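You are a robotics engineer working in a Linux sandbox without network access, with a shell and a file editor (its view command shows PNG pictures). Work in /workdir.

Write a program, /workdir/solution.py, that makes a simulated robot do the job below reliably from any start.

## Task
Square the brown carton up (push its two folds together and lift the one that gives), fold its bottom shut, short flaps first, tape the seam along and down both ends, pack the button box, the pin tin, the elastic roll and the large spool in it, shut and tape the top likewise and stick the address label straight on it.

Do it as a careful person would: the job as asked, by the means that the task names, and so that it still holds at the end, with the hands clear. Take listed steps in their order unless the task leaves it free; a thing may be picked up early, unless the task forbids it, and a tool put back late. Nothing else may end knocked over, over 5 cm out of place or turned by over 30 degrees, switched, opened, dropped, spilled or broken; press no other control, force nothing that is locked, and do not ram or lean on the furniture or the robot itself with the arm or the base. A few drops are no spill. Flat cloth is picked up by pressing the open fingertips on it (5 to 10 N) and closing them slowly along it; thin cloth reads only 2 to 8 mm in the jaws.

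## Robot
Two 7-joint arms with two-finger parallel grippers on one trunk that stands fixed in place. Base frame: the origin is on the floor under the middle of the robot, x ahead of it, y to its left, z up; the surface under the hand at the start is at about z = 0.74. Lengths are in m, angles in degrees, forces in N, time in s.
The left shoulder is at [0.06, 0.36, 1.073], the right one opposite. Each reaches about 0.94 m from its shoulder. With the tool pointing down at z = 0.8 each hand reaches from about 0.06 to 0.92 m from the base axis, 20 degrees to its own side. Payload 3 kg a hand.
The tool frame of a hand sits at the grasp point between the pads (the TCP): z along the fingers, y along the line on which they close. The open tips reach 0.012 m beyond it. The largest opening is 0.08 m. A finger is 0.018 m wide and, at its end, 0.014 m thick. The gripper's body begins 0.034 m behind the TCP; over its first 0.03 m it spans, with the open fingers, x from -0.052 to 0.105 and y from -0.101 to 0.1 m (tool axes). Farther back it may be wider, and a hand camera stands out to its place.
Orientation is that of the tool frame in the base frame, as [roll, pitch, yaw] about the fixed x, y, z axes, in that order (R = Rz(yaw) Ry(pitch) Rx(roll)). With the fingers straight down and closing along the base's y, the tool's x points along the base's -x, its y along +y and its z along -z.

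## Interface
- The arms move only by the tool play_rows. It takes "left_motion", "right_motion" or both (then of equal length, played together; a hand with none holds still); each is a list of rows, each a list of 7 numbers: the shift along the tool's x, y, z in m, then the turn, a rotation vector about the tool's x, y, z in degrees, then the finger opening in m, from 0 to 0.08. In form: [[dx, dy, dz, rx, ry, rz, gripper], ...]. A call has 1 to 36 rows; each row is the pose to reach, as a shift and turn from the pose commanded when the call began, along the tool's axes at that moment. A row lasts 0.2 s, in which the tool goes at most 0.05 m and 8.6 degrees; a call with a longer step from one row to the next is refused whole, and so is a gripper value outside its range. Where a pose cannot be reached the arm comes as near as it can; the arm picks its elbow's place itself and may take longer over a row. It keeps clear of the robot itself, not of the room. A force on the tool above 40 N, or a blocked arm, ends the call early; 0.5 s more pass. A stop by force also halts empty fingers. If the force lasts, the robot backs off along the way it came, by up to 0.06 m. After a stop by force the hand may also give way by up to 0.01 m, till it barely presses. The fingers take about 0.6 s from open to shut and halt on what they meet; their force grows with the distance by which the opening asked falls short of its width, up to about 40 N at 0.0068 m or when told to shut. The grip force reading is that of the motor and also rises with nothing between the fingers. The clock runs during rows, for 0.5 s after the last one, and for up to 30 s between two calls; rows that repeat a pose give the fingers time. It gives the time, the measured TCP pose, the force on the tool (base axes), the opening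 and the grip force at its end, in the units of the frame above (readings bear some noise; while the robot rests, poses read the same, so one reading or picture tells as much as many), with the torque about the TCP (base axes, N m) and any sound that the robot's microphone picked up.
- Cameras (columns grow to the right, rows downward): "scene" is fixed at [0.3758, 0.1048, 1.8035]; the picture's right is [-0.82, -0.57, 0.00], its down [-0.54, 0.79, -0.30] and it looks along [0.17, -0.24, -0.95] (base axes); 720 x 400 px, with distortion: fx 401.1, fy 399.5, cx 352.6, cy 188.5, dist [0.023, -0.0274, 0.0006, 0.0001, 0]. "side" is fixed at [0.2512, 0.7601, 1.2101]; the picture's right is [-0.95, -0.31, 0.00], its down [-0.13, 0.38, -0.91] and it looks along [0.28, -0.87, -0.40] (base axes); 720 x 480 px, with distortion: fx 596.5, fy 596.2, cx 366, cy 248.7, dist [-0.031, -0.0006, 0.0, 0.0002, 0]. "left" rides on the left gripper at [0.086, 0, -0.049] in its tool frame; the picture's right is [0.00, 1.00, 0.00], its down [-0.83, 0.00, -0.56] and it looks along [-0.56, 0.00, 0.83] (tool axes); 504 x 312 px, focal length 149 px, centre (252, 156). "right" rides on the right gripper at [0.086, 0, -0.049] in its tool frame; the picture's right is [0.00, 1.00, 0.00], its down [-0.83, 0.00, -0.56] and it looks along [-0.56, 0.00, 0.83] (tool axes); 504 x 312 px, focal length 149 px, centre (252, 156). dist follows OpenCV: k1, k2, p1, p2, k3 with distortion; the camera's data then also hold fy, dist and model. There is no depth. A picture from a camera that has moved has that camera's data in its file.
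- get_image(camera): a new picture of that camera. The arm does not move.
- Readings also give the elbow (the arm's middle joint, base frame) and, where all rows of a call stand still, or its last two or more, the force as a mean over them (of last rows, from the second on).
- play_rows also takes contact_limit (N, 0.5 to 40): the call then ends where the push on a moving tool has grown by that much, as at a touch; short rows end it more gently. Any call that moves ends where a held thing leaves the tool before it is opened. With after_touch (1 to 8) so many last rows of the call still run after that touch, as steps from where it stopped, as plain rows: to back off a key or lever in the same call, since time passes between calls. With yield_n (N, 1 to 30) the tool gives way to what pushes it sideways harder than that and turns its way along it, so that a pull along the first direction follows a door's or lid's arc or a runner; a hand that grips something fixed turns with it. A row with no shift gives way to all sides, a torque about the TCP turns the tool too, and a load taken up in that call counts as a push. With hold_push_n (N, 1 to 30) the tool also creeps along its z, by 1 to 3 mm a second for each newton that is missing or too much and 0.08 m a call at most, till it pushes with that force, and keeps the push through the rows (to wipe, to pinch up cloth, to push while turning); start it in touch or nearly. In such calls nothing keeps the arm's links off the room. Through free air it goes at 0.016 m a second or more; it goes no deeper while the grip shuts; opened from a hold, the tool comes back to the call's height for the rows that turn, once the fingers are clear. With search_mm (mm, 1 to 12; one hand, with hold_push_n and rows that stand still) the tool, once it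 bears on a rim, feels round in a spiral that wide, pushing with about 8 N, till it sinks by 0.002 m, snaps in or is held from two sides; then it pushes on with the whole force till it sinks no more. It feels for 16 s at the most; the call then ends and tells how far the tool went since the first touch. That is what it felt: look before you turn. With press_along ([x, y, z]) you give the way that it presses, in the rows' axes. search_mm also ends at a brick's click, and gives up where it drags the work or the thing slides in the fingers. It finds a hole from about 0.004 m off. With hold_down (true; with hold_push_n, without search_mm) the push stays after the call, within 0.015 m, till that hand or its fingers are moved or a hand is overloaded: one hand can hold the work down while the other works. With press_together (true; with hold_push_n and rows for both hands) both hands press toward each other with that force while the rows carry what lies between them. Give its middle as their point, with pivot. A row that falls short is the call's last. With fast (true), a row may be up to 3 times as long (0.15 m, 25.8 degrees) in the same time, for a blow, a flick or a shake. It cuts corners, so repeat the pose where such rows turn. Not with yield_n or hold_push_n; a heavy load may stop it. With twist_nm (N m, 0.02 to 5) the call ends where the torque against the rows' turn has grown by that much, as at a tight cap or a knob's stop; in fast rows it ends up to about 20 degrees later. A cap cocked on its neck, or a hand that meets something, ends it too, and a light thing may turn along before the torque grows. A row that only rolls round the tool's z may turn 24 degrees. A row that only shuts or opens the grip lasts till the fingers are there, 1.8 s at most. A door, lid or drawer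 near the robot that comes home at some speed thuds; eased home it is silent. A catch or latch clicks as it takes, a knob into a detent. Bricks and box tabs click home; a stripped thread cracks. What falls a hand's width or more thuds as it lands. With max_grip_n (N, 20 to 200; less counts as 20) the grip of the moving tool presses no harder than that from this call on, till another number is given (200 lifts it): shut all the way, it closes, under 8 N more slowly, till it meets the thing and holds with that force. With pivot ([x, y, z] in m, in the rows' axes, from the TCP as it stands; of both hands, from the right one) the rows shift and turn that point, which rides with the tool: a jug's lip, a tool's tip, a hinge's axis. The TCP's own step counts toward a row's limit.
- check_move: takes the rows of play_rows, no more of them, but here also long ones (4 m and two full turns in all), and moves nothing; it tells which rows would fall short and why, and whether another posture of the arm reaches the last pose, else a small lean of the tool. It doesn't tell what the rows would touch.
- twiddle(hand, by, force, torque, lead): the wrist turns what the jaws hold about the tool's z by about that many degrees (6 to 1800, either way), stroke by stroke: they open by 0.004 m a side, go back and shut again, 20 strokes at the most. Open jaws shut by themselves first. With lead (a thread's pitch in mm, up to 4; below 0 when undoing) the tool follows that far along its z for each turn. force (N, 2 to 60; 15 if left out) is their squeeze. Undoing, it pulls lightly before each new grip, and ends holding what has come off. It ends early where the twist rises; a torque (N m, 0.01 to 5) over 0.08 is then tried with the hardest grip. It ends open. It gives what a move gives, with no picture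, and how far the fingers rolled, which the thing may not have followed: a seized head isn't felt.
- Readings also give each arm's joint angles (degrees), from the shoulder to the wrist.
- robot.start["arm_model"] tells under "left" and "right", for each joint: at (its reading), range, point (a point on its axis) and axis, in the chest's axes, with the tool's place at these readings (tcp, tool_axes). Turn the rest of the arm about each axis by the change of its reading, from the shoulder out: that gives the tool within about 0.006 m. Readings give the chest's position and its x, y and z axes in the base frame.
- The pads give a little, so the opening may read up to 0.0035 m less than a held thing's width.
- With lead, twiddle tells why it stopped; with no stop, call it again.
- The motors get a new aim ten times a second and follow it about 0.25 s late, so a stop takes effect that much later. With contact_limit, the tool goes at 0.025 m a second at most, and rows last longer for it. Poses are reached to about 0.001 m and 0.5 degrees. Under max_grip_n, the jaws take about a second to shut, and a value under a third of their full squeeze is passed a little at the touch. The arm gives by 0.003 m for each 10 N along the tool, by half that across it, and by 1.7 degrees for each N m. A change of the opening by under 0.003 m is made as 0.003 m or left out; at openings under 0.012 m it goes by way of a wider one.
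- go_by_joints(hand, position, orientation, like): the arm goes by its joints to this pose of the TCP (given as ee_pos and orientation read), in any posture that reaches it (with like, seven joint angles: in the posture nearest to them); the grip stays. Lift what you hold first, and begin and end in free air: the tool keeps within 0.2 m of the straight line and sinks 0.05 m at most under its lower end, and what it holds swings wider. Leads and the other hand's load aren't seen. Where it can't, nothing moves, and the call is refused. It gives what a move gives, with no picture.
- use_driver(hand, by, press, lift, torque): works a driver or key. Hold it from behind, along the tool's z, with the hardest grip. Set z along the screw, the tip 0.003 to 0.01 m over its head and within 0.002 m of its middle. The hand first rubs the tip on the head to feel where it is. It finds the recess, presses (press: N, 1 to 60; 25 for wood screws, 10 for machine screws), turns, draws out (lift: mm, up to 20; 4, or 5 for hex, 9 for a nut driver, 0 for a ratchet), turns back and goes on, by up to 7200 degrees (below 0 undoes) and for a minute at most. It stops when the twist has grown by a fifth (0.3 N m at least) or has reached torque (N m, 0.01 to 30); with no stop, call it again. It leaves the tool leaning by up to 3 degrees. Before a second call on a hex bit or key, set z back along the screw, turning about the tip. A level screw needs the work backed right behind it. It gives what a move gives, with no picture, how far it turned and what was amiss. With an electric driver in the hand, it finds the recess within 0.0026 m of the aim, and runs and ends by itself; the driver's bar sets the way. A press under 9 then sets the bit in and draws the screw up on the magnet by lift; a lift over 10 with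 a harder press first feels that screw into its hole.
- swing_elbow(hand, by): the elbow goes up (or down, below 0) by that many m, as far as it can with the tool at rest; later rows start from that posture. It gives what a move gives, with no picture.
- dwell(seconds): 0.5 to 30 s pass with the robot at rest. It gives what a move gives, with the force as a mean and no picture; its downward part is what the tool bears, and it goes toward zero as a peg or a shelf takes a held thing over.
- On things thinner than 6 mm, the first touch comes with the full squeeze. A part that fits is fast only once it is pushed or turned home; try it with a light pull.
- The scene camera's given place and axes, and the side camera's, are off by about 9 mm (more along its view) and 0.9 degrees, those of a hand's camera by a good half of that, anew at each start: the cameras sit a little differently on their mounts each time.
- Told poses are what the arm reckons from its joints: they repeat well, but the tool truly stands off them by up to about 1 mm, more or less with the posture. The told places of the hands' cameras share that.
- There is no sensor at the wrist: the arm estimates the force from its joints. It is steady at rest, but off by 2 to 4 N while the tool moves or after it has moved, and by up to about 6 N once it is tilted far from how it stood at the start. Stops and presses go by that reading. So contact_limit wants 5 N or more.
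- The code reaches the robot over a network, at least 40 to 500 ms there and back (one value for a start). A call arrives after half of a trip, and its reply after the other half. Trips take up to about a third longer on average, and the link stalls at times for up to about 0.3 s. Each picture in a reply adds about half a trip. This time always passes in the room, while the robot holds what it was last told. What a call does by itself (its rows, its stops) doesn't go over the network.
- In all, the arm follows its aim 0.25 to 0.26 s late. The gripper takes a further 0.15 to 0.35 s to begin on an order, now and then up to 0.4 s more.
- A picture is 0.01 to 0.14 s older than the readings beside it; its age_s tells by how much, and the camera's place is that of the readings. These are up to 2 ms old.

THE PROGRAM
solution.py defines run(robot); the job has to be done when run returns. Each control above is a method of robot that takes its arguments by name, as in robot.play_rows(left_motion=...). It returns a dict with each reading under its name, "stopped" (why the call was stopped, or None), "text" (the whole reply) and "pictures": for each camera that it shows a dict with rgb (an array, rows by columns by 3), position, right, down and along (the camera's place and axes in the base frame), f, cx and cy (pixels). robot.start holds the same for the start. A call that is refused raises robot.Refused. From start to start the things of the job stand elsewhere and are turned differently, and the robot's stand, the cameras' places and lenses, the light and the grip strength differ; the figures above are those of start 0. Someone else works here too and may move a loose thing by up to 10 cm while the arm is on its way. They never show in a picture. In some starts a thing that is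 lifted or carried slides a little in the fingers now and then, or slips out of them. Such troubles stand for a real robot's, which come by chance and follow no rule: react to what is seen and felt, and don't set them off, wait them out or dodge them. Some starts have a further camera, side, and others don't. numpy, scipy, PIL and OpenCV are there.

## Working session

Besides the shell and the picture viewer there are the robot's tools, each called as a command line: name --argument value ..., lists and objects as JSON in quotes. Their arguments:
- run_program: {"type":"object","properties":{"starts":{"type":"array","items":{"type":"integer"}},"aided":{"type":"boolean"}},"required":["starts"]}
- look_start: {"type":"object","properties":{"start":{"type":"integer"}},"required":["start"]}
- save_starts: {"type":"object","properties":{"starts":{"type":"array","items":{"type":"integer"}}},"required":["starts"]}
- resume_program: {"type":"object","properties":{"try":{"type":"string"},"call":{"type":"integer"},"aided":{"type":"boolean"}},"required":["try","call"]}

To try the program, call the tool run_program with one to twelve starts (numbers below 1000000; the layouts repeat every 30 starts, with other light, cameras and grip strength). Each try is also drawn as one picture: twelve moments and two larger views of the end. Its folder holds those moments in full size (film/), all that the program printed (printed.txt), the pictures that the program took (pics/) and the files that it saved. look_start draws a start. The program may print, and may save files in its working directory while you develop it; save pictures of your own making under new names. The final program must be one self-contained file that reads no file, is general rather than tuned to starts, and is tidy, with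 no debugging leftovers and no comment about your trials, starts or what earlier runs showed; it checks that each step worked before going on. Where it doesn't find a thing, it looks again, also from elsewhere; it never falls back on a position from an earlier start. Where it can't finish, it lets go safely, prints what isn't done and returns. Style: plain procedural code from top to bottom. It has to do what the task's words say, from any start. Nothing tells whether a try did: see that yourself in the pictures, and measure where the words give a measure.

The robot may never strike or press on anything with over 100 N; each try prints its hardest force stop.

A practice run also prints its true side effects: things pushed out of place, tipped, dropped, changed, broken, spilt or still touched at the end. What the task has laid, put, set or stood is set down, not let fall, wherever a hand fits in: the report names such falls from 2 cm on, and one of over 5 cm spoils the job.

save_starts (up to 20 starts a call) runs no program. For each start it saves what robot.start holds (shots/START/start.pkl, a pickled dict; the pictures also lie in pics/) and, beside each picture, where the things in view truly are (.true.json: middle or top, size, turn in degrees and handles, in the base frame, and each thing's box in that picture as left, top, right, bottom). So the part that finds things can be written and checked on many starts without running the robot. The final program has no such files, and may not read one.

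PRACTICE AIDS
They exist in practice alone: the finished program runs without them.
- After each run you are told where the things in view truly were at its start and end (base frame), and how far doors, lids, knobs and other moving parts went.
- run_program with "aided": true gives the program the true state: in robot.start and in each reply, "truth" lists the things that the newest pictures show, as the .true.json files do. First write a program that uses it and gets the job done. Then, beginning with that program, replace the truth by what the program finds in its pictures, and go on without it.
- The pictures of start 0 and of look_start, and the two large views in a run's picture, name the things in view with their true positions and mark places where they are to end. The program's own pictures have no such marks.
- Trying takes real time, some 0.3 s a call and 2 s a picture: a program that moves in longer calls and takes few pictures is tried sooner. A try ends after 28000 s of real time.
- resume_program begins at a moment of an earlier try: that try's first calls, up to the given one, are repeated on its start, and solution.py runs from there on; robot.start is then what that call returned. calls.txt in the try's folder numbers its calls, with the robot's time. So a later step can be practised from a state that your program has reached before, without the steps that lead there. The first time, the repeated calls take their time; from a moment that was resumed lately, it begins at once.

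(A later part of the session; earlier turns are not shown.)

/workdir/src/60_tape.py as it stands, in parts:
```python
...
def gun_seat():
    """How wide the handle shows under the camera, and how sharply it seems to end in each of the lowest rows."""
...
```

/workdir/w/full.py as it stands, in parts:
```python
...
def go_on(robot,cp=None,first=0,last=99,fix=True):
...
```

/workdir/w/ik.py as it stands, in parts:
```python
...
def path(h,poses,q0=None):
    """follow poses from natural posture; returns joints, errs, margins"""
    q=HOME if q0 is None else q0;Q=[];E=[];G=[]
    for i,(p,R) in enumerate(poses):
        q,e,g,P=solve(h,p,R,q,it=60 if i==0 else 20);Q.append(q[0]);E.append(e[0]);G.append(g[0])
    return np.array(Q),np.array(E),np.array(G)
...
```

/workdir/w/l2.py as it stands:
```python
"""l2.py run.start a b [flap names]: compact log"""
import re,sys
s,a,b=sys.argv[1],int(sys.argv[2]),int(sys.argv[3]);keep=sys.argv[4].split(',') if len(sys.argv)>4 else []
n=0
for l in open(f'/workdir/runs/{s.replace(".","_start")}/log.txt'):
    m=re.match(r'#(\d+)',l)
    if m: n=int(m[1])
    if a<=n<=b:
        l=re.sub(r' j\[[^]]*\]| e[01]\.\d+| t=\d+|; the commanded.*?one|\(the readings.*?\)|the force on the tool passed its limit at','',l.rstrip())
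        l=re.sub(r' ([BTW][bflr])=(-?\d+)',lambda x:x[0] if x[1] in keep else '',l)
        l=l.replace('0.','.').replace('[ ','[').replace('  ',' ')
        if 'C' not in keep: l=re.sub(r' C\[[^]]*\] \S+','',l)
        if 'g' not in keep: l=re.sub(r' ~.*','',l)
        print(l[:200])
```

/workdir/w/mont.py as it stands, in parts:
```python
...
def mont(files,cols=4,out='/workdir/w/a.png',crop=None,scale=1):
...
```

```bash
cd /workdir; cat src/60_tape.py
```

```text
# ---------------------------------------------------------------- taping

ROLLER = vec(-0.178, -0.034, -0.004)      # in the tool's axes
END = HALF_LONG + CARD / 2

# For each way that the gun may lie: where its handle is gripped, from its middle with the roller ahead, and its width.
HANDLE = {"tape gun": (vec(-0.038, -0.0172, 0.025), 0.022), "gun, upside down": (vec(-0.085, 0.0172, 0.025), 0.022),
          "gun, plate on the left": (vec(-0.11, 0, 0.023), 0.033),
          "gun, plate on the right": (vec(-0.11, 0, 0.023), 0.033)}

# How it is tipped a quarter further: how far to the left of its place, and the hand's rises and angles, shut and open.
TIPPING = {"gun, plate on the left": (-0.055, [(0.04, -42)], []), "gun, plate on the right": (0.015, [(0.04, 42)], []),
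           "gun, upside down": (0.01, [(0.04, 25), (0.06, 50), (0.069, 76)], [(0.03, 42), (0.025, 10)])}


def gun_grip(form, rise):
    return placed(HANDLE[form][0] + rise * Z, S[form]), down(S[form][2])


def rolled(p, R, steps):
    """Waypoints that raise the hand from a pose and roll it about the gun's handle, by each (rise, angle)."""
    return [(p + rise * Z, rot(-R[:, 0], angle) @ R) for rise, angle in steps]


def taping_place(height):
    """Where the carton is taped: turned so that the gun reaches both ends, its handle clear of the shoulder."""
    x, y, _ = S["tape spot"]
    nearest = 0.565 if height == BOTTOM_UP else min(S["edge"] + 0.243, 0.53 + 1.2 * (-0.2 - y))
    square_at = 0.601 if height == BOTTOM_UP else 0.579
    x = max(x, nearest)
    return vec(x, y, min(13 - 170 * max(0, -0.2 - y), (square_at - x) / 0.0036))


def gun_carry_pose():
    return at(S["tape spot"] + vec(-0.08, -0.2, 0), 1.08), rot(X, 90) @ down(0)


def gun_pose(height, s, rise, swing):
    """The roller s beyond the carton's middle and rise over its top, the gun swung away by swing."""
    across = heading(S["carton"][2] + 90)
    R = rot(across, -swing) @ frame(across, Z)
    return placed(vec(s, 0, height + CARD / 2 + rise), S["carton"]) - R @ ROLLER, R


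def gun_seat():
    """How wide the handle shows under the camera, and how sharply it seems to end in each of the lowest rows."""
    view = look("right")
    red = view["maps"][map_of("red"), :, 130:375] > 0
    middle = 130 + int(np.median(np.r_[np.nonzero(red[170:215])[1], 122]))
    tone = np.log(cv2.GaussianBlur(view["rgb"], (0, 0), 0.8) + 10)
    steps = abs(tone[-75:] - tone[-77:-2]).max(2)
    only_narrow = np.median(steps[:, middle - 110:middle + 110], 1) < 0.08
    return red[20:120].sum(1).mean(), np.median(steps[:, middle - 12:middle + 13], 1) * only_narrow


def sits_alike(before, now):
    end = np.argmax(before[1])
    ends_alike = before[1][end] < 0.25 or now[1][max(end - 7, 0):end + 3].max() >= 0.6 * now[1].max()
    return ends_alike and abs(now[0] - before[0]) < 0.14 * before[0]


def grip_gun(form):
    """Comes down on the handle and shuts the fingers. Tells whether they hold it; if not, they are clear again."""
    size = HANDLE[form][1]
    go("right", *gun_grip(form, 0.045), size + 0.028, step=0.02)
    if not go("right", *gun_grip(form, 0), step=0.015, hold=1, may_stop=True):
        go("right", opening=0.0, hold=5)
        if abs(width("right") - size) < 0.2 * size:
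            return True
        go("right", opening=size + 0.028, hold=4)
    shift("right", 0.1 * Z)
    return False


def tip_gun(form):
    """Draws the gun to its place by the handle and tips it a quarter over, towards lying on its plate."""
    if grip_gun(form):
        (aside, tilt, back), home = TIPPING[form], S["tape gun"]
        p, R = placed(HANDLE[form][0] + aside * Y, home), down(home[2])
        move(right=[(place_of("right") + 0.012 * Z, None)] + rolled(p, R, [(0.012, 0)] + tilt),
             step=0.008, turn=3, hold=1, may_stop=True)
        go("right", opening=0.075, hold=4)
        if back:
            move(right=rolled(p - 0.014 * R[:, 1], R, back), step=0.008, turn=4, may_stop=True)
        shift("right", -0.06 * turn_of("right")[:, 2], step=0.01, may_stop=True)


def find_lost_gun():
    """Looks for the gun, and lays it on its plate if it has come to lie otherwise."""
    S["picked"].pop("right", None)
    for _ in range(5):
        form = look_around("right", "tape gun")
        if form != "tape gun":
            form = close_in("right", form, gun_grip, (0.2, 0.13))
        if form == "tape gun":
            return
        tip_gun(form)
    raise Trouble("the tape gun does not lie down flat")


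def take_gun():
    """Grips the gun and lifts it. Returns how it sat in the fingers.

    Lying flat, the heavy head twists the handle between the pads, so the hand starts gently and rolls over at once.
    """
    for _ in range(4):
        if close_in("right", "tape gun", gun_grip, (0.16, 0.07)) != "tape gun":
            find_lost_gun()
        elif grip_gun("tape gun"):
            seat = gun_seat()
            S["tape gun"] = S.setdefault("gun's place", S["tape gun"])
            S["picked"]["right"] = gun_grip("tape gun", 0)
            move(right=rolled(*S["pose"]["right"], ((0.004, 0), (0.019, 12), (0.049, 32), (0.089, 52))),
                 step=0.005, turn=4)
            return seat
    raise Trouble("the tape gun's handle does not come between the fingers")


def bring_gun(height):
    """Brings the gun to the carton's far wall, and grips it anew if it has slid in the fingers on the way."""
    for _ in range(5):
        way = [gun_carry_pose(), gun_pose(height, 0.1, 0.13, 30), gun_pose(height, END + 0.04, 0.06, -12)]
        try:
            seat = take_gun()
            move(right=way[0], step=0.02)
            move(right=way[1:], step=0.03)
            if sits_alike(seat, gun_seat()):
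                return
            move(right=way[::-1], step=0.03)
            put_back("right")
        except Lost:
            find_lost_gun()
            see_held_carton(height)
    raise Trouble("the tape gun keeps slipping")


def seam_is_taped(views, height):
    pieces = [grid(0.012, 0.008, height + CARD / 2) + s * X for s in np.linspace(-0.08, 0.08, 5)]
    return all(scores(views, (patch(piece, "tape"), []), S["carton"])[0] > 0.1 for piece in pieces)


def tape_seam(height):
    """Lays a strip up the far wall, along the seam and down the near wall, while the left hand holds the flaps.

    Tells whether the tape was heard to run from the far wall on, in one piece.
    """
    along = heading(S["carton"][2])

    def gun(*values):
        return gun_pose(height, *values)

    def corner(side, angle, swing, radius):
        s, c = np.sin(np.radians(angle)), np.cos(np.radians(angle))
        return gun(side * (END - 0.003 + (radius + 0.003) * s), -0.003 + (radius + 0.003) * c, swing)

    def holder(*values):
        return holding_pose(height, *values)

    def hold_down(where, push):
        for rise in (-0.0075, -0.01, -0.012, -0.014):
            if go("left", *holder(*where, rise), step=0.005, hold=1, may_stop=True) or force("left")[2] > push:
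                return

    def roll(poses, normal, gap, last_gap, step):
        """Rolls through poses, functions of the roller's gap, closing in till it pushes or pries the jaws."""
        free, jaws = force("right") @ normal, width("right")
        for pose in poses:
            go("right", *pose(gap), step=0.004, hold=1)
            while force("right") @ normal - free < 4.5 and width("right") < jaws + 0.0005 and gap > last_gap:
                gap -= step
                go("right", *pose(gap), hold=1)
        return gap

    def climb_far_wall():
        """Here the roller's push pries the jaws and is hardly felt, so it closes in till the tape is heard to run.

        Returns the roller's last gap, and whether the tape took hold at the lowest height.
        """
        def push():
            return (force("right") - free) @ along

        free, gap, rises, counts = force("right"), 0.008, (-0.048, -0.03, -0.008), [0]
        go("right", *gun(END + gap, rises[0], -30), step=0.004, hold=1)
        for rise, above in zip(rises, rises[1:] + (None,)):
            while S["heard"].count("rip") == counts[-1] and push() < 8 and gap > -0.012:
                gap -= 0.0015
                go("right", *gun(END + gap, rise, -30), hold=1)
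            counts.append(S["heard"].count("rip"))
            if above:
                firmer = 0.001 * (push() < 5.5)
                gap -= 2 * firmer
                move(right=[gun(END + gap + firmer, rise, -30), gun(END + gap, above, -30)], step=0.004, hold=1)
        return gap, counts[1] > 0

    def cut(gap, free):
        """Swings the gun upright, the roller on the near wall, until the blade parts the tape."""
        for swing in (42, 37, 32, 27, 22):
            go("right", *gun(-END - gap, -0.049, swing), step=0.012, turn=4, hold=1)
            while "snap" not in S["heard"] and (free - force("right")) @ along < 3 and gap > -0.008:
                gap -= 0.0015
                go("right", *gun(-END - gap, -0.049, swing), hold=1)
            if "snap" in S["heard"]:
                return swing
        raise Trouble("the tape does not cut")

    S["heard"] = ""
    hold_down(ON_SEAM, 13)
    go("right", *gun(END + 0.025, -0.048, -22), step=0.03)
    gap, started = climb_far_wall()
    move(right=[corner(1, a, -a / 3, np.interp(a, (0, 90), (0.012, gap + 0.003))) for a in (72, 54, 36, 18, 0)],
         step=0.004, turn=4, hold=1)
    low = roll([lambda gap: gun(END - 0.011, gap, 0)], Z, 0.011, 0.001, 0.001)
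    go("right", *gun(0.015, low - 0.0005, 12), step=0.008, hold=1)

    move(left=[holder(*ON_SEAM, 0.03), holder(-0.062, 0.1, -60, 40, 0.05), holder(0, 0.1, -90, 35, 0.04),
               holder(*BESIDE_SEAM, 0.01)], step=0.02)
    hold_down(BESIDE_SEAM, 16)

    move(right=[gun(0.015 - (END + 0.012) * share, low - depth, 12 + 43 * share)
                for share, depth in ((0.25, 0.0032), (0.5, 0.0048), (0.75, 0.0057), (1, 0.006))], step=0.008, hold=1)
    move(right=[corner(-1, a, 55 + a / 3, 0.014) for a in (30, 60, 90)] + [gun(-END - 0.014, -0.011, 85)],
         step=0.005, turn=4, hold=1)
    free = force("right")
    gap = roll([lambda gap, rise=rise: gun(-END - gap, rise, 82) for rise in (-0.011, -0.024, -0.037, -0.049)],
               -along, 0.007, -0.008, 0.0015)
    whole, S["heard"] = started and "snap" not in S["heard"], ""
    swing = cut(gap + 0.002, free)
    move(right=[gun(-END - 0.04, -0.049, swing), gun(-END - 0.05, 0.08, swing)], step=0.015)
    move(left=[holder(*BESIDE_SEAM, 0.03), holder(0, 0.15, -90, 45, 0.15)], step=0.02)
    go("right", *gun_carry_pose(), step=0.02)
    return whole
```

View /workdir/runs/108_start145/film.png

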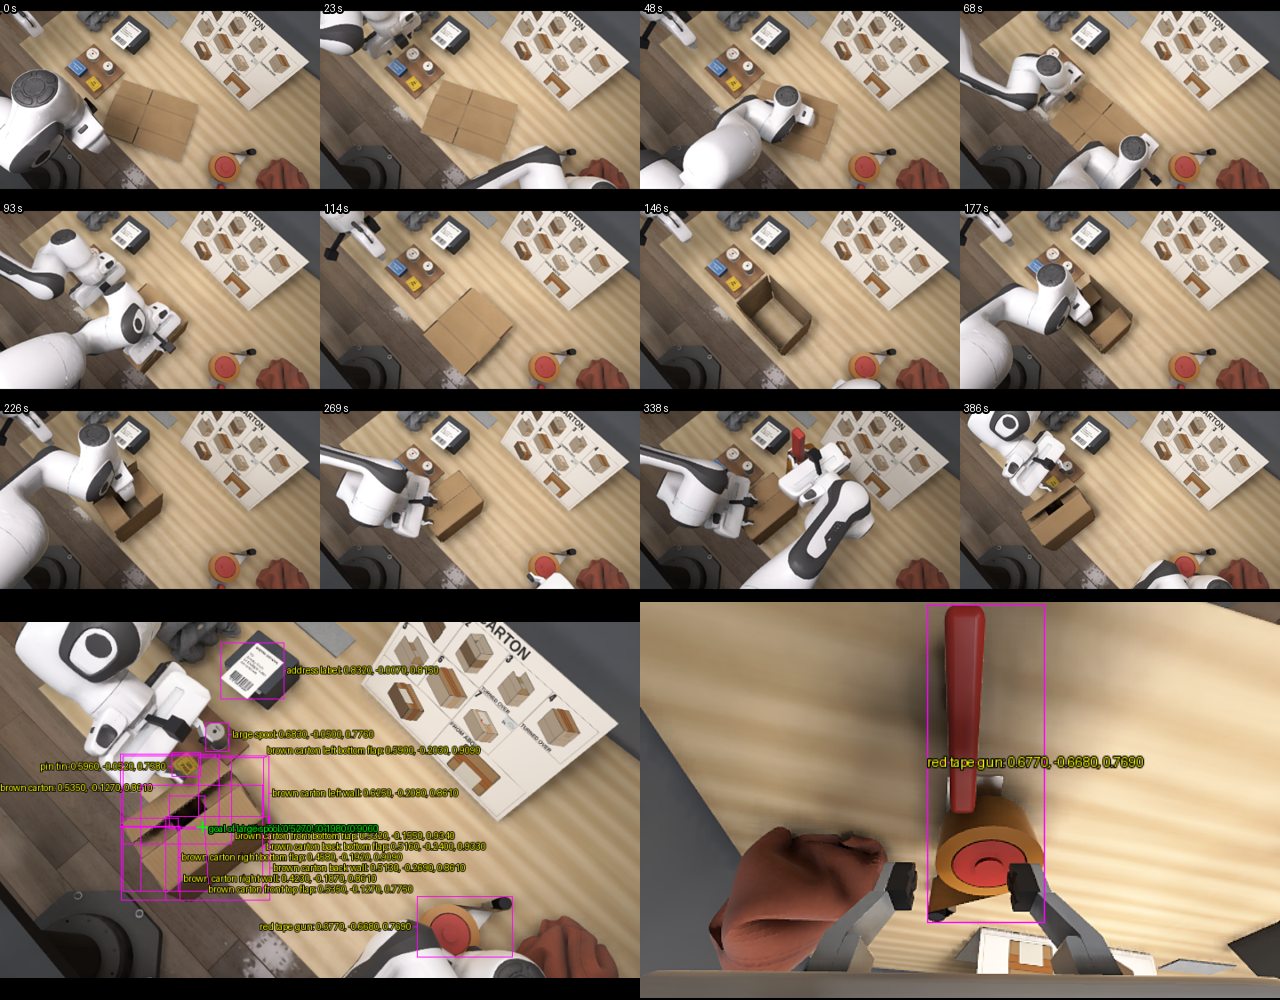

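```bash
cd /workdir; ls runs/108_start145/pics | grep png | tail -12 | tr '\n' ' '; sed -n 100,126p runs/108_start145/calls.txt | tr '\n' ';'; echo; cat w/head.py | head -60; cat w/full.py; cat w/mont.py
```

```text
091_left.png 092_right.png 115_left.png 116_right.png 128_left.png 129_right.png 142_left.png 143_right.png 146_right.png 148_right.png 153_right.png 158_right.png 100 233.8 s get_image;101 234.5 s get_image;102 239.1 s play_rows;103 247.1 s play_rows;104 250.4 s play_rows;105 254.1 s go_by_joints;106 255.6 s play_rows;107 263.6 s play_rows;108 266.8 s play_rows;109 268.9 s play_rows;110 272.2 s go_by_joints;111 272.6 s get_image;112 273.4 s get_image;113 275.7 s go_by_joints;114 276.8 s play_rows;115 277.3 s get_image;116 279.4 s play_rows;117 279.8 s get_image;118 282.0 s play_rows;119 283.8 s play_rows;120 286.7 s play_rows;121 287.1 s get_image;122 292.9 s play_rows;123 297.7 s play_rows;124 302.0 s play_rows;125 302.4 s get_image;126 304.1 s play_rows;
import sys;sys.path.insert(0,'/workdir/w')
import dev,aid
m=dev.build();globals().update({k:v for k,v in m.__dict__.items() if k[:2]!='__'})
def setup(robot,cp=None):
    global spy
    spy=dev.Spy(robot,m)
    if cp: dev.restore(spy,'/workdir/runs/'+cp)
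    else: begin(spy)
    return spy
def shot(tag,*hs):
    spy.tag=tag
    o=[spy.get_image(camera=h)['pictures'][h] for h in hs];spy.tag='';return o
def W(): 
    w=[t['now'] for n,t in spy.now.items() if n.endswith('wall') and 'now' in t];return min(min(x,180-x) for x in w) if w else None
def adopt(robot,cp,n,openings):
    """resume between checkpoints"""
    global spy
    import pickle
    spy=dev.Spy(robot,m);d=pickle.load(open('/workdir/runs/'+cp,'rb'));T=d.pop('_truth');T.update(spy.now);spy.truth=T;spy.n=n;begin(spy);S.update({k:v for k,v in d.items() if k not in('pose','reply','opening','_n')});S['opening']=dict(zip(HANDS,openings));return spy
"""dev wrapper: runs the steps with logging, checkpoints and vision errors against the truth"""
from head import *
import head,traceback,time,os
TN={'tape gun':'red tape gun','label':'address label','board':'notions board'}
def thing_truth(T,n):
    if n=='fallen spool': n='large spool'
    if n=='flat carton':
        t=T.get('brown carton')
        return t and vec(*(np.array(t['centre'])+0.07*heading(t['yaw']))[:2],t['yaw']+90)
    t=T.get(TN.get(n,n))
    return t and vec(*t['centre'][:2],t['yaw']+90*(n=='label'))
def carton_truth(T,near):
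    t=T.get('brown carton')
    if not t: return None
    c=np.array(t['centre'])
    if c[2]<0.75:
        w=[x['now'] for n,x in T.items() if n.endswith('wall') and 'now' in x];a=min(min(x,180-x) for x in w) if w else 0
        return vec(*(c+0.072*np.cos(np.radians(a))*heading(t['yaw']))[:2],near[2]+wrap(t['yaw']+90-near[2],180))
    d=heading(t['yaw']+90);return vec(*(c+d*0.072*np.sign((at(near,0)-at(c,0))@d))[:2],near[2]+wrap(t['yaw']-near[2],180))
def err(p,t):
    if t is None: return '?'
    d=p-t;return '%.1f,%.1f,%.1f°'%(d[0]*1e3,d[1]*1e3,wrap(d[2],180))
def hook(fix):
    f0=m.fit;a0=m.flap_angles
    def fit(views,thing,pose,span,turn):
        p,s=f0(views,thing,pose,span,turn);n=[k for k,v in m.THINGS.items() if v[0].shape==thing[0].shape and np.allclose(v[0][:,:2],thing[0][:,:2])]
        caller=sys._getframe(1).f_code.co_name
        T=head.spy.truth;t=thing_truth(T,n[0]) if n else carton_truth(T,p)
        dev.log(f'   FIT {n[0] if n else "carton"} {caller} {np.round(p,3)} s={s:.2f} err={err(p,t)}',dev.tline(head.spy))
        if fix and t is not None and not n and caller!='find':
            d=p-t;d[2]=wrap(d[2],180)
            if s<m.GOOD-0.1 or np.hypot(*d[:2])>0.009 or abs(d[2])>5: print('FIXED',head.spy.n,round(s,2),err(p,t));return p-d,1
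        return p,s
    def flap_angles(*a):
        r=a0(*a);dev.log('   FLAPS',r);return r
    def logged(name):
        f=getattr(m,name)
        def g(*a):
            r=f(*a);dev.log('   VAL',name,{k:round(float(r[k]),3) for k in('blue','yellow','grey')} if isinstance(r,dict) else (int(r[0]),int(np.argmax(r[1])),round(float(r[1].max()),2)) if name=='gun_seat' else r);return r
        setattr(m,name,g)
    for n in('gun_seat','colours_in_carton','sits_alike','tape_seam','seam_is_taped'): logged(n)
    m.fit=fit;m.flap_angles=flap_angles
def go_on(robot,cp=None,first=0,last=99,fix=True):
    spy=setup(robot,cp);hook(fix)
    for i,(name,step) in enumerate(m.STEPS):
        if not first<=i<=last: continue
        try: step()
        except (m.Trouble,robot.Refused) as e:
            print('TROUBLE in',name,'call',spy.n,':',str(e)[:200],[f'{f.name}:{f.lineno}' for f in traceback.extract_tb(e.__traceback__)][1:4]);shot('trouble',*HANDS);break
        if i==0: dev.log('   SURVEY edge %.3f '%S['edge'],' | '.join(n+' '+err(S[n],thing_truth(spy.truth,n)) for n in (*m.AREAS,*m.ITEMS)),{k:S[k] for k in('flat spot','spot','tape spot')})
        pickle_cp(spy,i+1)
    print('cps',cps,'t=%.0f'%S['reply']['time'])
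cps={}
def pickle_cp(spy,i):
    import pickle
    pickle.dump({k:v for k,v in S.items() if k!='robot'}|{'_truth':spy.truth,'_n':spy.n},open(f'cp_{i}.pkl','wb'));cps[i]=spy.n;dev.log('=== checkpoint',i,spy.n)
import sys,cv2,numpy as np
def mont(files,cols=4,out='/workdir/w/a.png',crop=None,scale=1):
    ims=[]
    for f in files:
        im=cv2.imread(f) if isinstance(f,str) else f
        if crop: im=im[crop[0]:crop[1],crop[2]:crop[3]]
        im=cv2.resize(im,None,fx=scale,fy=scale).copy()
        if isinstance(f,str): cv2.putText(im,f.split('start')[-1][:14],(2,12),0,0.45,(0,255,0),1)
        ims.append(im)
    while len(ims)%cols: ims.append(np.zeros_like(ims[0]))
    cv2.imwrite(out,np.vstack([np.hstack(ims[i:i+cols]) for i in range(0,len(ims),cols)]))
```

```bash
cd /workdir; cat src/10_base.py | sed -n 28,260p
```

```text
class Lost(Trouble):
    """What a hand held has left its fingers."""


# ---------------------------------------------------------------- geometry

def vec(*values):
    return np.array(values, float)


def unit(v):
    return np.asarray(v, float) / np.linalg.norm(v)


def rot(axis, degrees):
    return Rotation.from_rotvec(unit(axis) * np.radians(degrees)).as_matrix()


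def heading(yaw):
    return vec(np.cos(np.radians(yaw)), np.sin(np.radians(yaw)), 0)


def wrap(angle, period=360):
    return (angle + period / 2) % period - period / 2


def at(p, z):
    return vec(p[0], p[1], z)


def frame(z, x):
    z = unit(z)
    x = unit(x - z * (x @ z))
    return np.c_[x, np.cross(z, x), z]


def aim(yaw, slope):
    """The tool pointing towards yaw, slope degrees below the horizon, its camera on top."""
    return rot(Z, yaw) @ rot(Y, slope) @ frame(X, Z)


def down(yaw=0):
    """The tool pointing straight down, its camera looking towards yaw."""
    return rot(Z, yaw) @ frame(-Z, -X)


def angle_between(A, B):
    return np.degrees(Rotation.from_matrix(A.T @ B).magnitude())


def yaw_of(direction):
    return np.degrees(np.arctan2(direction[1], direction[0]))


def wrist_turn(hand, A, B):
    """The turn about the upright from A to B that stays within the wrist's range; 0 unless both point down."""
    if max(A[2, 2], B[2, 2]) > -0.8:
        return 0.0
    middle = -65 * SIDE[hand]
    return wrap(yaw_of(-B[:, 0]) - middle) - wrap(yaw_of(-A[:, 0]) - middle)


def blend(hand, a, b, share):
    spin = wrist_turn(hand, a[1], b[1])
    rest = Rotation.from_matrix(a[1].T @ rot(Z, -spin) @ b[1]).as_rotvec()
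    return a[0] + (b[0] - a[0]) * share, rot(Z, spin * share) @ a[1] @ Rotation.from_rotvec(rest * share).as_matrix()


def fingertips(R, opening):
    """The outer corners of the two fingertips, from the TCP."""
    return np.array([[x, y * (opening / 2 + 0.014), TIP] for x in (0.009, -0.009) for y in (1, -1)]) @ R.T


def lowest_point(R, opening):
    corners = fingertips(R, opening)
    return corners[corners[:, 2] < corners[:, 2].min() + 1e-4].mean(0)


# ---------------------------------------------------------------- moving

def measured(hand):
    reply = S["reply"]
    return (np.array(reply[hand + "_ee_pos"]),
            Rotation.from_euler("xyz", reply[hand + "_orientation"], degrees=True).as_matrix())


def force(hand):
    return np.array(S["reply"][hand + "_force"])


def width(hand):
    return S["reply"][hand + "_width"]


def place_of(hand):
    return S["pose"][hand][0]


def turn_of(hand):
    return S["pose"][hand][1]


def take_reply(reply):
    S["reply"] = reply
    S["heard"] += " ".join(line for line in reply["text"].split("\n") if line.startswith("heard"))


def plan_rows(paths, step, turn):
    """Cuts the hands' lists of waypoints (position, orientation[, opening]) into rows of equal number."""
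    now = {hand: S["pose"][hand] for hand in paths}
    opening = dict(S["opening"])
    rows = {hand: [] for hand in paths}
    for i in range(max(len(path) for path in paths.values())):
        goal, count = {}, 1
        for hand, path in paths.items():
            p, R, *grip = path[min(i, len(path) - 1)]
            goal[hand] = (now[hand][0] if p is None else p, now[hand][1] if R is None else R)
            opening[hand] = grip[0] if grip else opening[hand]
            A, B = now[hand][1], goal[hand][1]
            spin = wrist_turn(hand, A, B)
            count = max(count, np.linalg.norm(goal[hand][0] - now[hand][0]) / step,
                        (abs(spin) + angle_between(rot(Z, spin) @ A, B)) / turn)
        count = int(np.ceil(count - 1e-6))
        for hand in paths:
            rows[hand] += [blend(hand, now[hand], goal[hand], k / count) + (opening[hand],)
                           for k in range(1, count + 1)]
        now = goal
    return rows


def catch_up(hand, rows):
    """The rows, cut down to a row's longest step, for a hand that has fallen behind them."""
    last, cut = S["pose"][hand], []
    for p, R, grip in rows:
        share = 1 / max(1, np.linalg.norm(p - last[0]) / 0.049, angle_between(last[1], R) / 8.3)
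        last = blend(hand, last, (p, R), share)
        cut.append(last + (grip,))
    return cut


def move(left=None, right=None, step=0.045, turn=8.0, hold=0, may_stop=False, knocked=False, **options):
    """Takes the hands through their waypoints together. Tells whether it was stopped, where it may be."""
    paths = {hand: path if isinstance(path, list) else [path]
             for hand, path in zip(HANDS, (left, right)) if path is not None}
    rows = {hand: r + r[-1:] * hold for hand, r in plan_rows(paths, step, turn).items()}
    total, first = len(next(iter(rows.values()))), 0
    while first < total:
        end = first + 1
        while end < min(total, first + 36) and all(angle_between(turn_of(h), rows[h][end][1]) < 170 for h in rows):
            end += 1
        motions = {}
        for hand in rows:
            p0, R0 = S["pose"][hand]
            motions[hand + "_motion"] = [
                np.r_[R0.T @ (p - p0), np.degrees(Rotation.from_matrix(R0.T @ R).as_rotvec()), grip].tolist()
                for p, R, grip in rows[hand][first:end]]
        take_reply(S["robot"].play_rows(**motions, **options))
        stopped = S["reply"]["stopped"]
        if stopped or "is now the measured one" in S["reply"]["text"]:
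            S["pose"] = {hand: measured(hand) for hand in HANDS}
        slip = re.search(r"row (\d+) \((left|right) hand\): the held thing left", S["reply"]["text"])
        if slip and slip[2] not in S["picked"] and not S["lifted"]:
            # A flap has slid off the fingers, as it may.
            return move(**{hand: rows[hand][first + int(slip[1]) - 1:] for hand in rows}, may_stop=may_stop, **options)
        knock = re.search(r"row (\d+) \((left|right) hand\): the force on the tool passed", stopped or "")
        if knock and not may_stop and not knocked:
            ahead = {hand: rows[hand][min(first + int(knock[1]), end) - 1:] for hand in rows}
            if np.linalg.norm(ahead[knock[2]][0][0] - place_of(knock[2])) < 0.012:
                # The hand has not had to back off, so it was a brief knock: it goes on once, slowly.
                return move(**ahead, step=0.003, turn=3, hold=hold, knocked=True, **options)
        short = dict(re.findall(r"(left|right) hand out of reach.*?row (\d+)", S["reply"]["text"]))
        end = min([end] + [first + int(row) for row in short.values()])
        for hand in rows:
            p, R, S["opening"][hand] = rows[hand][end - 1]
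            if hand in short and not stopped and np.linalg.norm(measured(hand)[0] - p) > 0.012:
                stopped = "a pose is out of reach"
            S["pose"][hand] = measured(hand) if stopped or hand in short else (p, R)
            if hand in short:
                rows[hand][end:] = catch_up(hand, rows[hand][end:])
        if stopped and not may_stop:
            raise (Lost if "left the tool" in stopped else Trouble)(stopped)
        if stopped:
            return True
        first = end
    return False


def go(hand, p=None, R=None, opening=None, **options):
    return move(**{hand: (p, R) if opening is None else (p, R, opening)}, **options)


def shift(hand, by, **options):
    return go(hand, place_of(hand) + by, **options)


def both(poses, **options):
    """Moves through a list of {hand: waypoint}."""
    return move(**{hand: [pose[hand] for pose in poses] for hand in HANDS}, **options)


def touch(hand, by, limit=6, step=0.003):
    """Moves until something is felt."""
    if not shift(hand, by, step=step, contact_limit=limit, may_stop=True):
        raise Trouble(f"the {hand} hand felt nothing where it should have")


def reach(hand, p, R, posture=HOME):
    """Goes through free air by the joints, so that the arm ends near a known posture."""
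    orientation = Rotation.from_matrix(R).as_euler("xyz", degrees=True)
    try:
        take_reply(S["robot"].go_by_joints(hand=hand, position=p.tolist(), orientation=orientation.tolist(),
                                           like=list(posture)))
    except S["robot"].Refused:
        go(hand, p, R)
    else:
        S["pose"][hand] = measured(hand)
        if S["reply"]["stopped"]:
            raise (Lost if "left the tool" in S["reply"]["stopped"] else Trouble)(S["reply"]["stopped"])


def within_reach(hand, p):
    """Whether the hand, pointing down, gets to a place over the table."""
    return np.hypot(p[0] - 0.06, p[1] - 0.36 * SIDE[hand]) < 0.79


def put_back(hand):
    """Sets what the hand holds down where it was picked up."""
    p, R = S["picked"][hand]
    move(**{hand: [(p + 0.1 * Z, R), (p + 0.03 * Z, R)]}, step=0.02)
    go(hand, p, R, step=0.003, hold=1, contact_limit=10, may_stop=True)
    del S["picked"][hand]
    go(hand, opening=min(width(hand) + 0.028, 0.08), hold=4, max_grip_n=200)
```

```bash
cd /workdir; cat > solution.py <<'E'
import sys;sys.path.insert(0,'/workdir/w');import full
def run(robot): full.go_on(robot,last=4,fix=False)
E
python - <<'E'
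import sys;sys.path.insert(0,'w');from mont import mont
import glob,cv2
fs=[]
for s in (140,141,142,143,144,146,147,148,149,150,151):
    f=sorted(glob.glob(f'runs/108_start{s}/pics/*_right.png'))[-1]
    fs.append(f)
mont(fs,cols=3,out='w/a.png')
mont(['runs/108_start145/film/09_269s.png','runs/108_start145/film/10_338s.png'],cols=2,out='w/b.png')
E
cat runs/108_start1*/printed.txt
```

```text
Stopped: a pose is out of reach. Not done: taping its bottom, turning it upright, packing, standing its flaps up, folding its top shut, taping its top, labelling.
```

View /workdir/w/a.png

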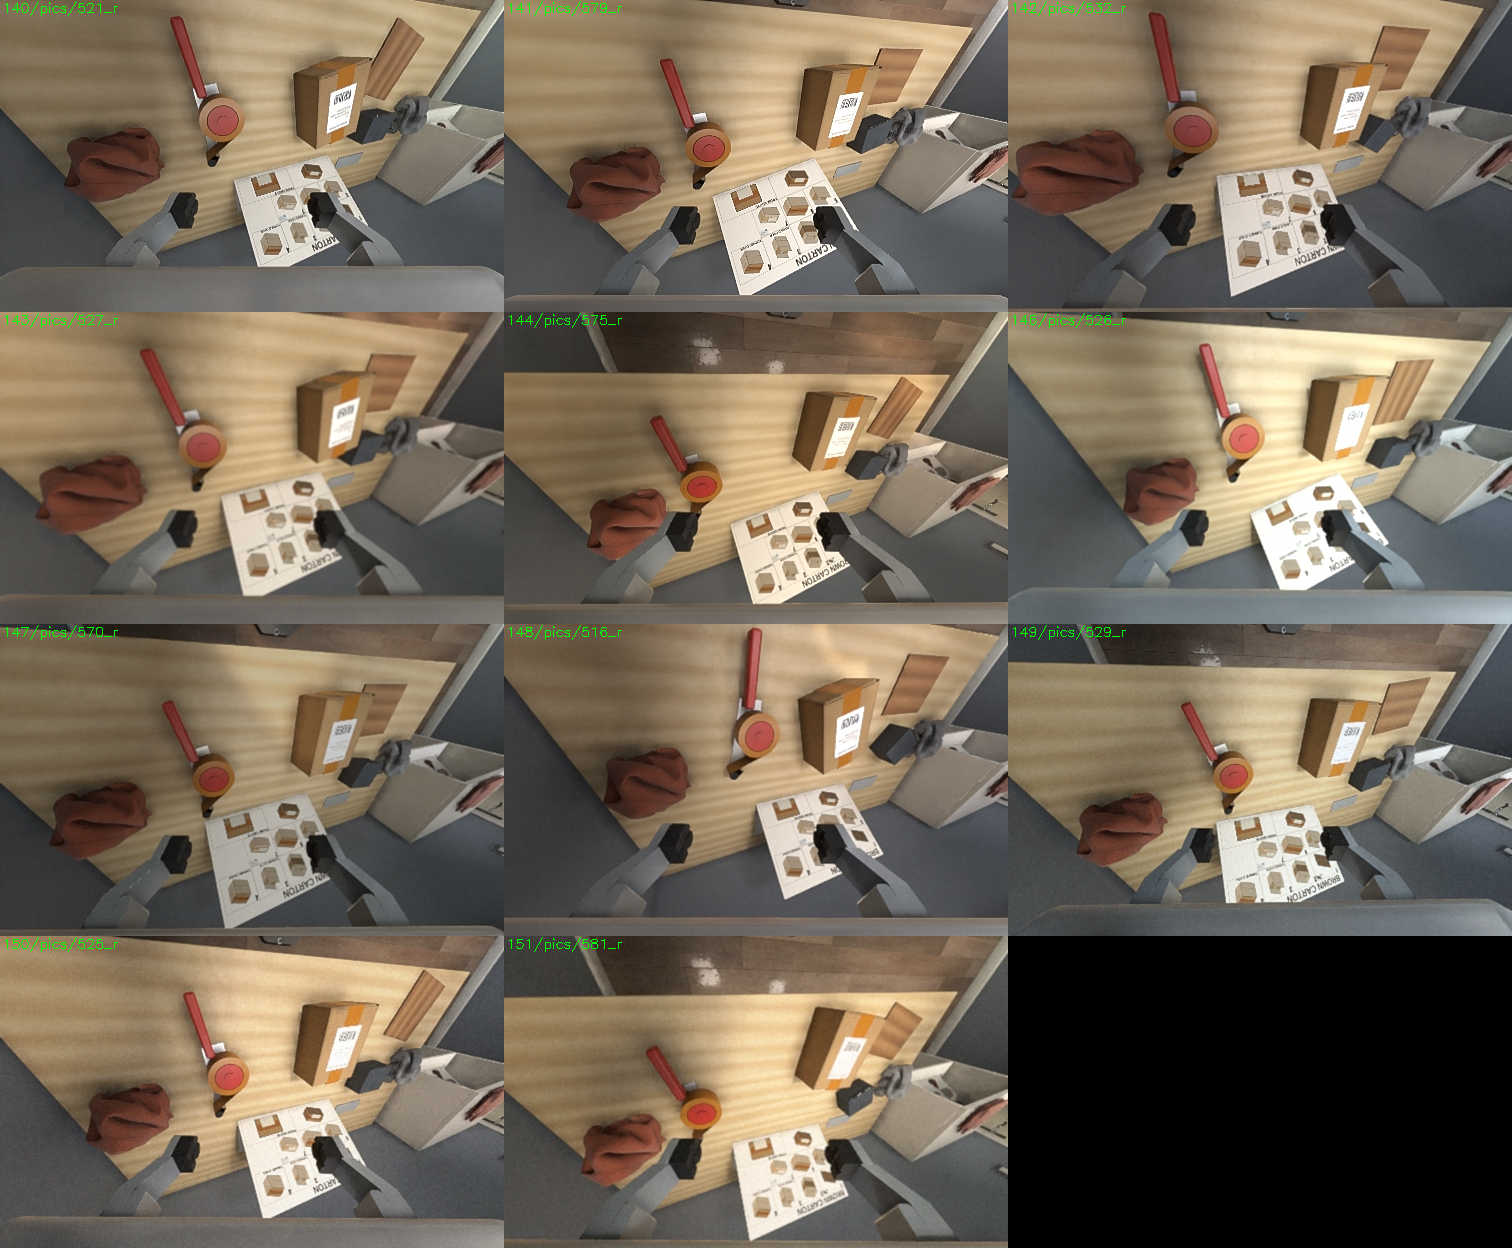

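View /workdir/w/b.png

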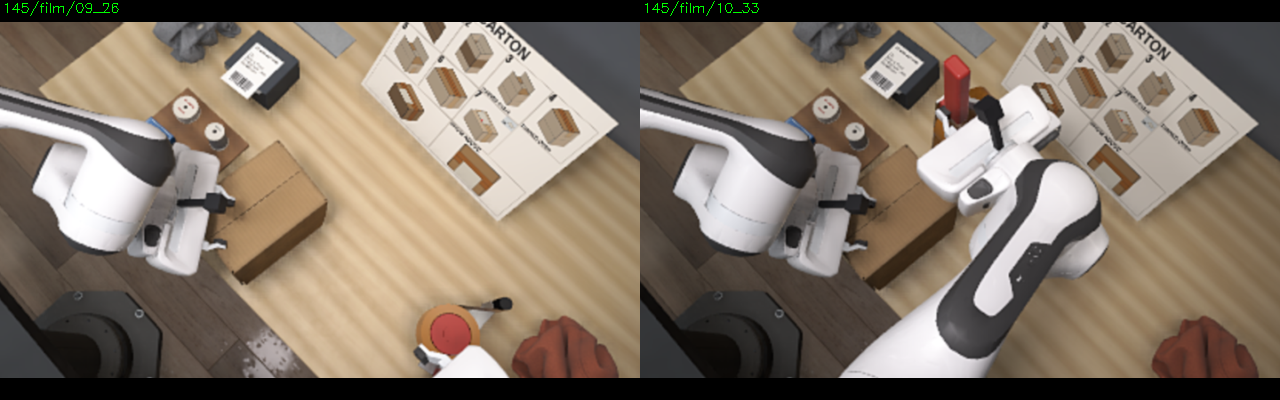

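run_program --starts '[145]' --aided true

```text
start 145: the program ran to its end; ended at 407 s after 165 calls; force stops 0; side effects: none; picture: runs/109_start145/film.png
truly, at the start (base frame, m): brown carton middle [0.628, -0.257, 0.742], turned -66.0 degrees; button box middle [0.596, 0.052, 0.76], turned -87.0 degrees; brown carton inside top [0.588, -0.275, 0.813], turned -66.0 degrees; pin tin middle [0.596, -0.052, 0.758], turned -95.0 degrees; elastic roll middle [0.684, 0.052, 0.76], turned -90.0 degrees; large spool middle [0.684, -0.052, 0.776], turned -90.0 degrees; address label middle [0.832, -0.007, 0.815], turned -86.0 degrees; brown carton left bottom flap middle [0.541, -0.263, 0.748], turned to 0.0 degrees (shut 90.0, open 0.0); notions board middle [0.64, 0.0, 0.744], turned -90.0 degrees; brown carton front bottom flap middle [0.55, -0.292, 0.742], turned to 0.0 degrees (shut 90.0, open 0.0); brown carton left wall middle [0.616, -0.229, 0.748], turned to 2.0 degrees (shut 90.0, open 0.0); brown carton back bottom flap middle [0.607, -0.42, 0.751], turned to 0.0 degrees (shut 90.0, open 0.0); brown carton left top flap middle [0.691, -0.195, 0.748], turned to 0.0 degrees (shut 90.0, open 0.0); brown carton back wall middle [0.686, -0.384, 0.751], turned to 178.0 degrees (shut 90.0, open 0.0); brown carton front top flap middle [0.707, -0.221, 0.742], turned to 0.0 degrees (shut 90.0, open 0.0); grey cardigan middle [0.845, 0.209, 0.768], its own corners (two of the hem, then the upper outer ends) [[0.853, 0.283, 0.743], [0.915, 0.13, 0.743], [0.844, 0.154, 0.745], [0.788, 0.211, 0.742]], the middle of its top edge [0.903, 0.236, 0.742], 16% lying open
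truly, at the end (base frame, m): brown carton middle [0.633, -0.179, 0.861], turned 176.0 degrees; button box middle [0.596, 0.052, 0.76], turned -87.0 degrees; brown carton inside top [0.628, -0.25, 0.906], turned 176.0 degrees; pin tin middle [0.596, -0.052, 0.758], turned -95.0 degrees; elastic roll middle [0.684, 0.052, 0.76], turned -90.0 degrees; large spool middle [0.683, -0.048, 0.776], turned -90.0 degrees; address label middle [0.832, -0.007, 0.815], turned -86.0 degrees; red tape gun middle [0.679, -0.669, 0.769], turned 11.0 degrees; brown carton back wall middle [0.618, -0.322, 0.861], turned to 91.6 degrees (shut 90.0, open 0.0); brown carton front bottom flap middle [0.63, -0.215, 0.912], turned to 90.3 degrees (shut 90.0, open 0.0); brown carton back bottom flap middle [0.621, -0.286, 0.912], turned to 90.1 degrees (shut 90.0, open 0.0); notions board middle [0.64, 0.0, 0.744], turned -90.0 degrees; brown carton right bottom flap middle [0.56, -0.246, 0.908], turned to 90.0 degrees (shut 90.0, open 0.0); brown carton right wall middle [0.524, -0.243, 0.861], turned to 88.4 degrees (shut 90.0, open 0.0); brown carton left bottom flap middle [0.692, -0.255, 0.908], turned to 90.0 degrees (shut 90.0, open 0.0); brown carton back top flap middle [0.618, -0.322, 0.775], turned to 0.2 degrees (shut 90.0, open 0.0)
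truly, parts that move: brown carton left bottom flap turns from 90 (shut) to 0 (open) degrees: 0 at the start, 0 to 149.5 on the way, 90 at the end; brown carton front bottom flap turns from 90 (shut) to 0 (open) degrees: 0 at the start, 0 to 90.3 on the way, 90.3 at the end; brown carton left wall turns from 90 (shut) to 0 (open) degrees: 2 at the start, 2 to 133.8 on the way, 88.4 at the end; brown carton back bottom flap turns from 90 (shut) to 0 (open) degrees: 0 at the start, -0.2 to 90.4 on the way, 90.1 at the end; brown carton left top flap turns from 90 (shut) to 0 (open) degrees: 0 at the start, 0 to 0 on the way, 0 at the end; brown carton back wall turns from 90 (shut) to 0 (open) degrees: 178 at the start, 46.2 to 178 on the way, 91.6 at the end; brown carton front top flap turns from 90 (shut) to 0 (open) degrees: 0 at the start, -1 to 1.3 on the way, 1.2 at the end; brown carton back top flap turns from 90 (shut) to 0 (open) degrees: 0 at the start, -0.3 to 3.1 on the way, 0.2 at the end
cps {1: 15, 2: 48, 3: 61, 4: 112, 5: 165} t=405
```

```bash
cd /workdir; python w/l2.py 109.145 110 150 | cut -c1-200; python - <<'E'
import sys;sys.path.insert(0,'w');from mont import mont
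import glob
a='runs/108_start145/pics/'
b=sorted(glob.glob('runs/109_start145/p*gun_seat.png'))
print(b)
mont([a+'142_left.png',a+'143_right.png',a+'148_right.png',a+'153_right.png',a+'158_right.png',a+'146_right.png']+b,cols=3,out='w/a.png')
E
```

```text
#110 reach:239 R[.56 -.59 1.08] F[2 0 0] w79.8
  FIT carton see_held_carton [.617 -.252 -6.696] s=.50 err=-3.8,1.2,.3°
=== checkpoint 4 112
#113 reach:239 R[.646 -.695 .925] F[1 1 0] w79.8
#114 close_in:984 R[.645 -.695 .925] F[1 0 0] w79.8
  FIT tape gun still_there [.679 -.667 11.467] s=.81 err=1.4,1.6,.5°
#116 close_in:984 R[.646 -.691 .835] F[0 0 -1] w79.8
  FIT tape gun still_there [.681 -.668 11.249] s=.80 err=2.9,1.4,.2°
#118 grip_gun:1313 R[.648 -.692 .81 ] F[0 0 0] w49.9
#119 grip_gun:1314 R[.647 -.691 .765] F[1 0 0] w49.9
#120 grip_gun:1315 R[.647 -.692 .765] F[0 0 -1] w22.0/39
  VAL gun_seat (98, 37, .61)
#122 take_gun:1361 R[.645 -.691 .855] F[2 2 -4] w22.0/38
#123 bring_gun:1373 R[.539 -.45 1.079] F[2 4 -5] w22.0/39
#124 bring_gun:1374 R[.827 -.272 1.142] F[1 4 -3] w22.0/39
  VAL gun_seat (102, 35, .46)
  VAL sits_alike True
#126 hold_down:1409 L[.555 -.243 .928] F[0 0 14] w6.0
#127 tape_seam:1456 R[.841 -.274 1.019] F[1 3 -4] w22.0/38
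#128 climb_far_wall:1431 R[.846 -.274 1.004] F[6 2 -3] w22.0/38 !! heard: rip
#129 climb_far_wall:1440 R[.845 -.274 1.021] F[5 3 -5] w22.0/39 !! heard: rip
#130 climb_far_wall:1440 R[.844 -.275 1.044] F[5 2 -4] w22.0/38 !! heard: rip
#131 tape_seam:1458 R[.749 -.263 1.104] F[3 4 -4] w22.0/38
#132 roll:1416 R[.741 -.263 1.103] F[2 3 -2] w22.0/38
#133 roll:1419 R[.741 -.263 1.102] F[2 3 -2] w22.0/38
#134 roll:1419 R[.741 -.262 1.102] F[2 3 3] w22.0/39 !! heard: rip
#135 tape_seam:1461 R[.626 -.249 1.105] F[4 4 5] w22.0/38 !! heard: rip, rip, rip
#136 tape_seam:1463 L[.625 -.193 .938] F[-1 1 1] w6.0
#137 hold_down:1409 L[.625 -.194 .928] F[-4 0 12] w6.0
#138 hold_down:1409 L[.626 -.193 .928] F[-4 0 15] w6.0
#139 hold_down:1409 L[.626 -.194 .928] F[-4 0 19] w6.0
#140 tape_seam:1467 R[.389 -.222 1.047] F[3 4 5] w22.0/38 !! heard: rip, rip, rip
#141 tape_seam:1469 R[.326 -.216 .95 ] F[2 4 -2] w22.0/38
#142 roll:1416 R[.334 -.216 .959] F[0 4 -3] w22.0/39
#143 roll:1419 R[.335 -.216 .959] F[-3 4 -3] w22.0/38 !! heard: rip
#144 roll:1419 R[.336 -.216 .959] F[-4 5 -3] w22.0/38
#145 roll:1416 R[.336 -.216 .946] F[-4 5 -3] w22.0/39 !! heard: rip
#146 roll:1416 R[.336 -.216 .933] F[-3 4 -2] w22.0/38
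#147 roll:1416 R[.336 -.216 .921] F[-3 5 -3] w22.0/39 !! heard: rip
#148 cut:1446 R[.413 -.225 1.018] F[1 3 -3] w22.0/39
#149 cut:1449 R[.415 -.226 1.018] F[2 4 -4] w22.0/38
#150 cut:1449 R[.416 -.225 1.018] F[2 3 -4] w22.0/38
['runs/109_start145/p121_r_gun_seat.png', 'runs/109_start145/p125_r_gun_seat.png']
```

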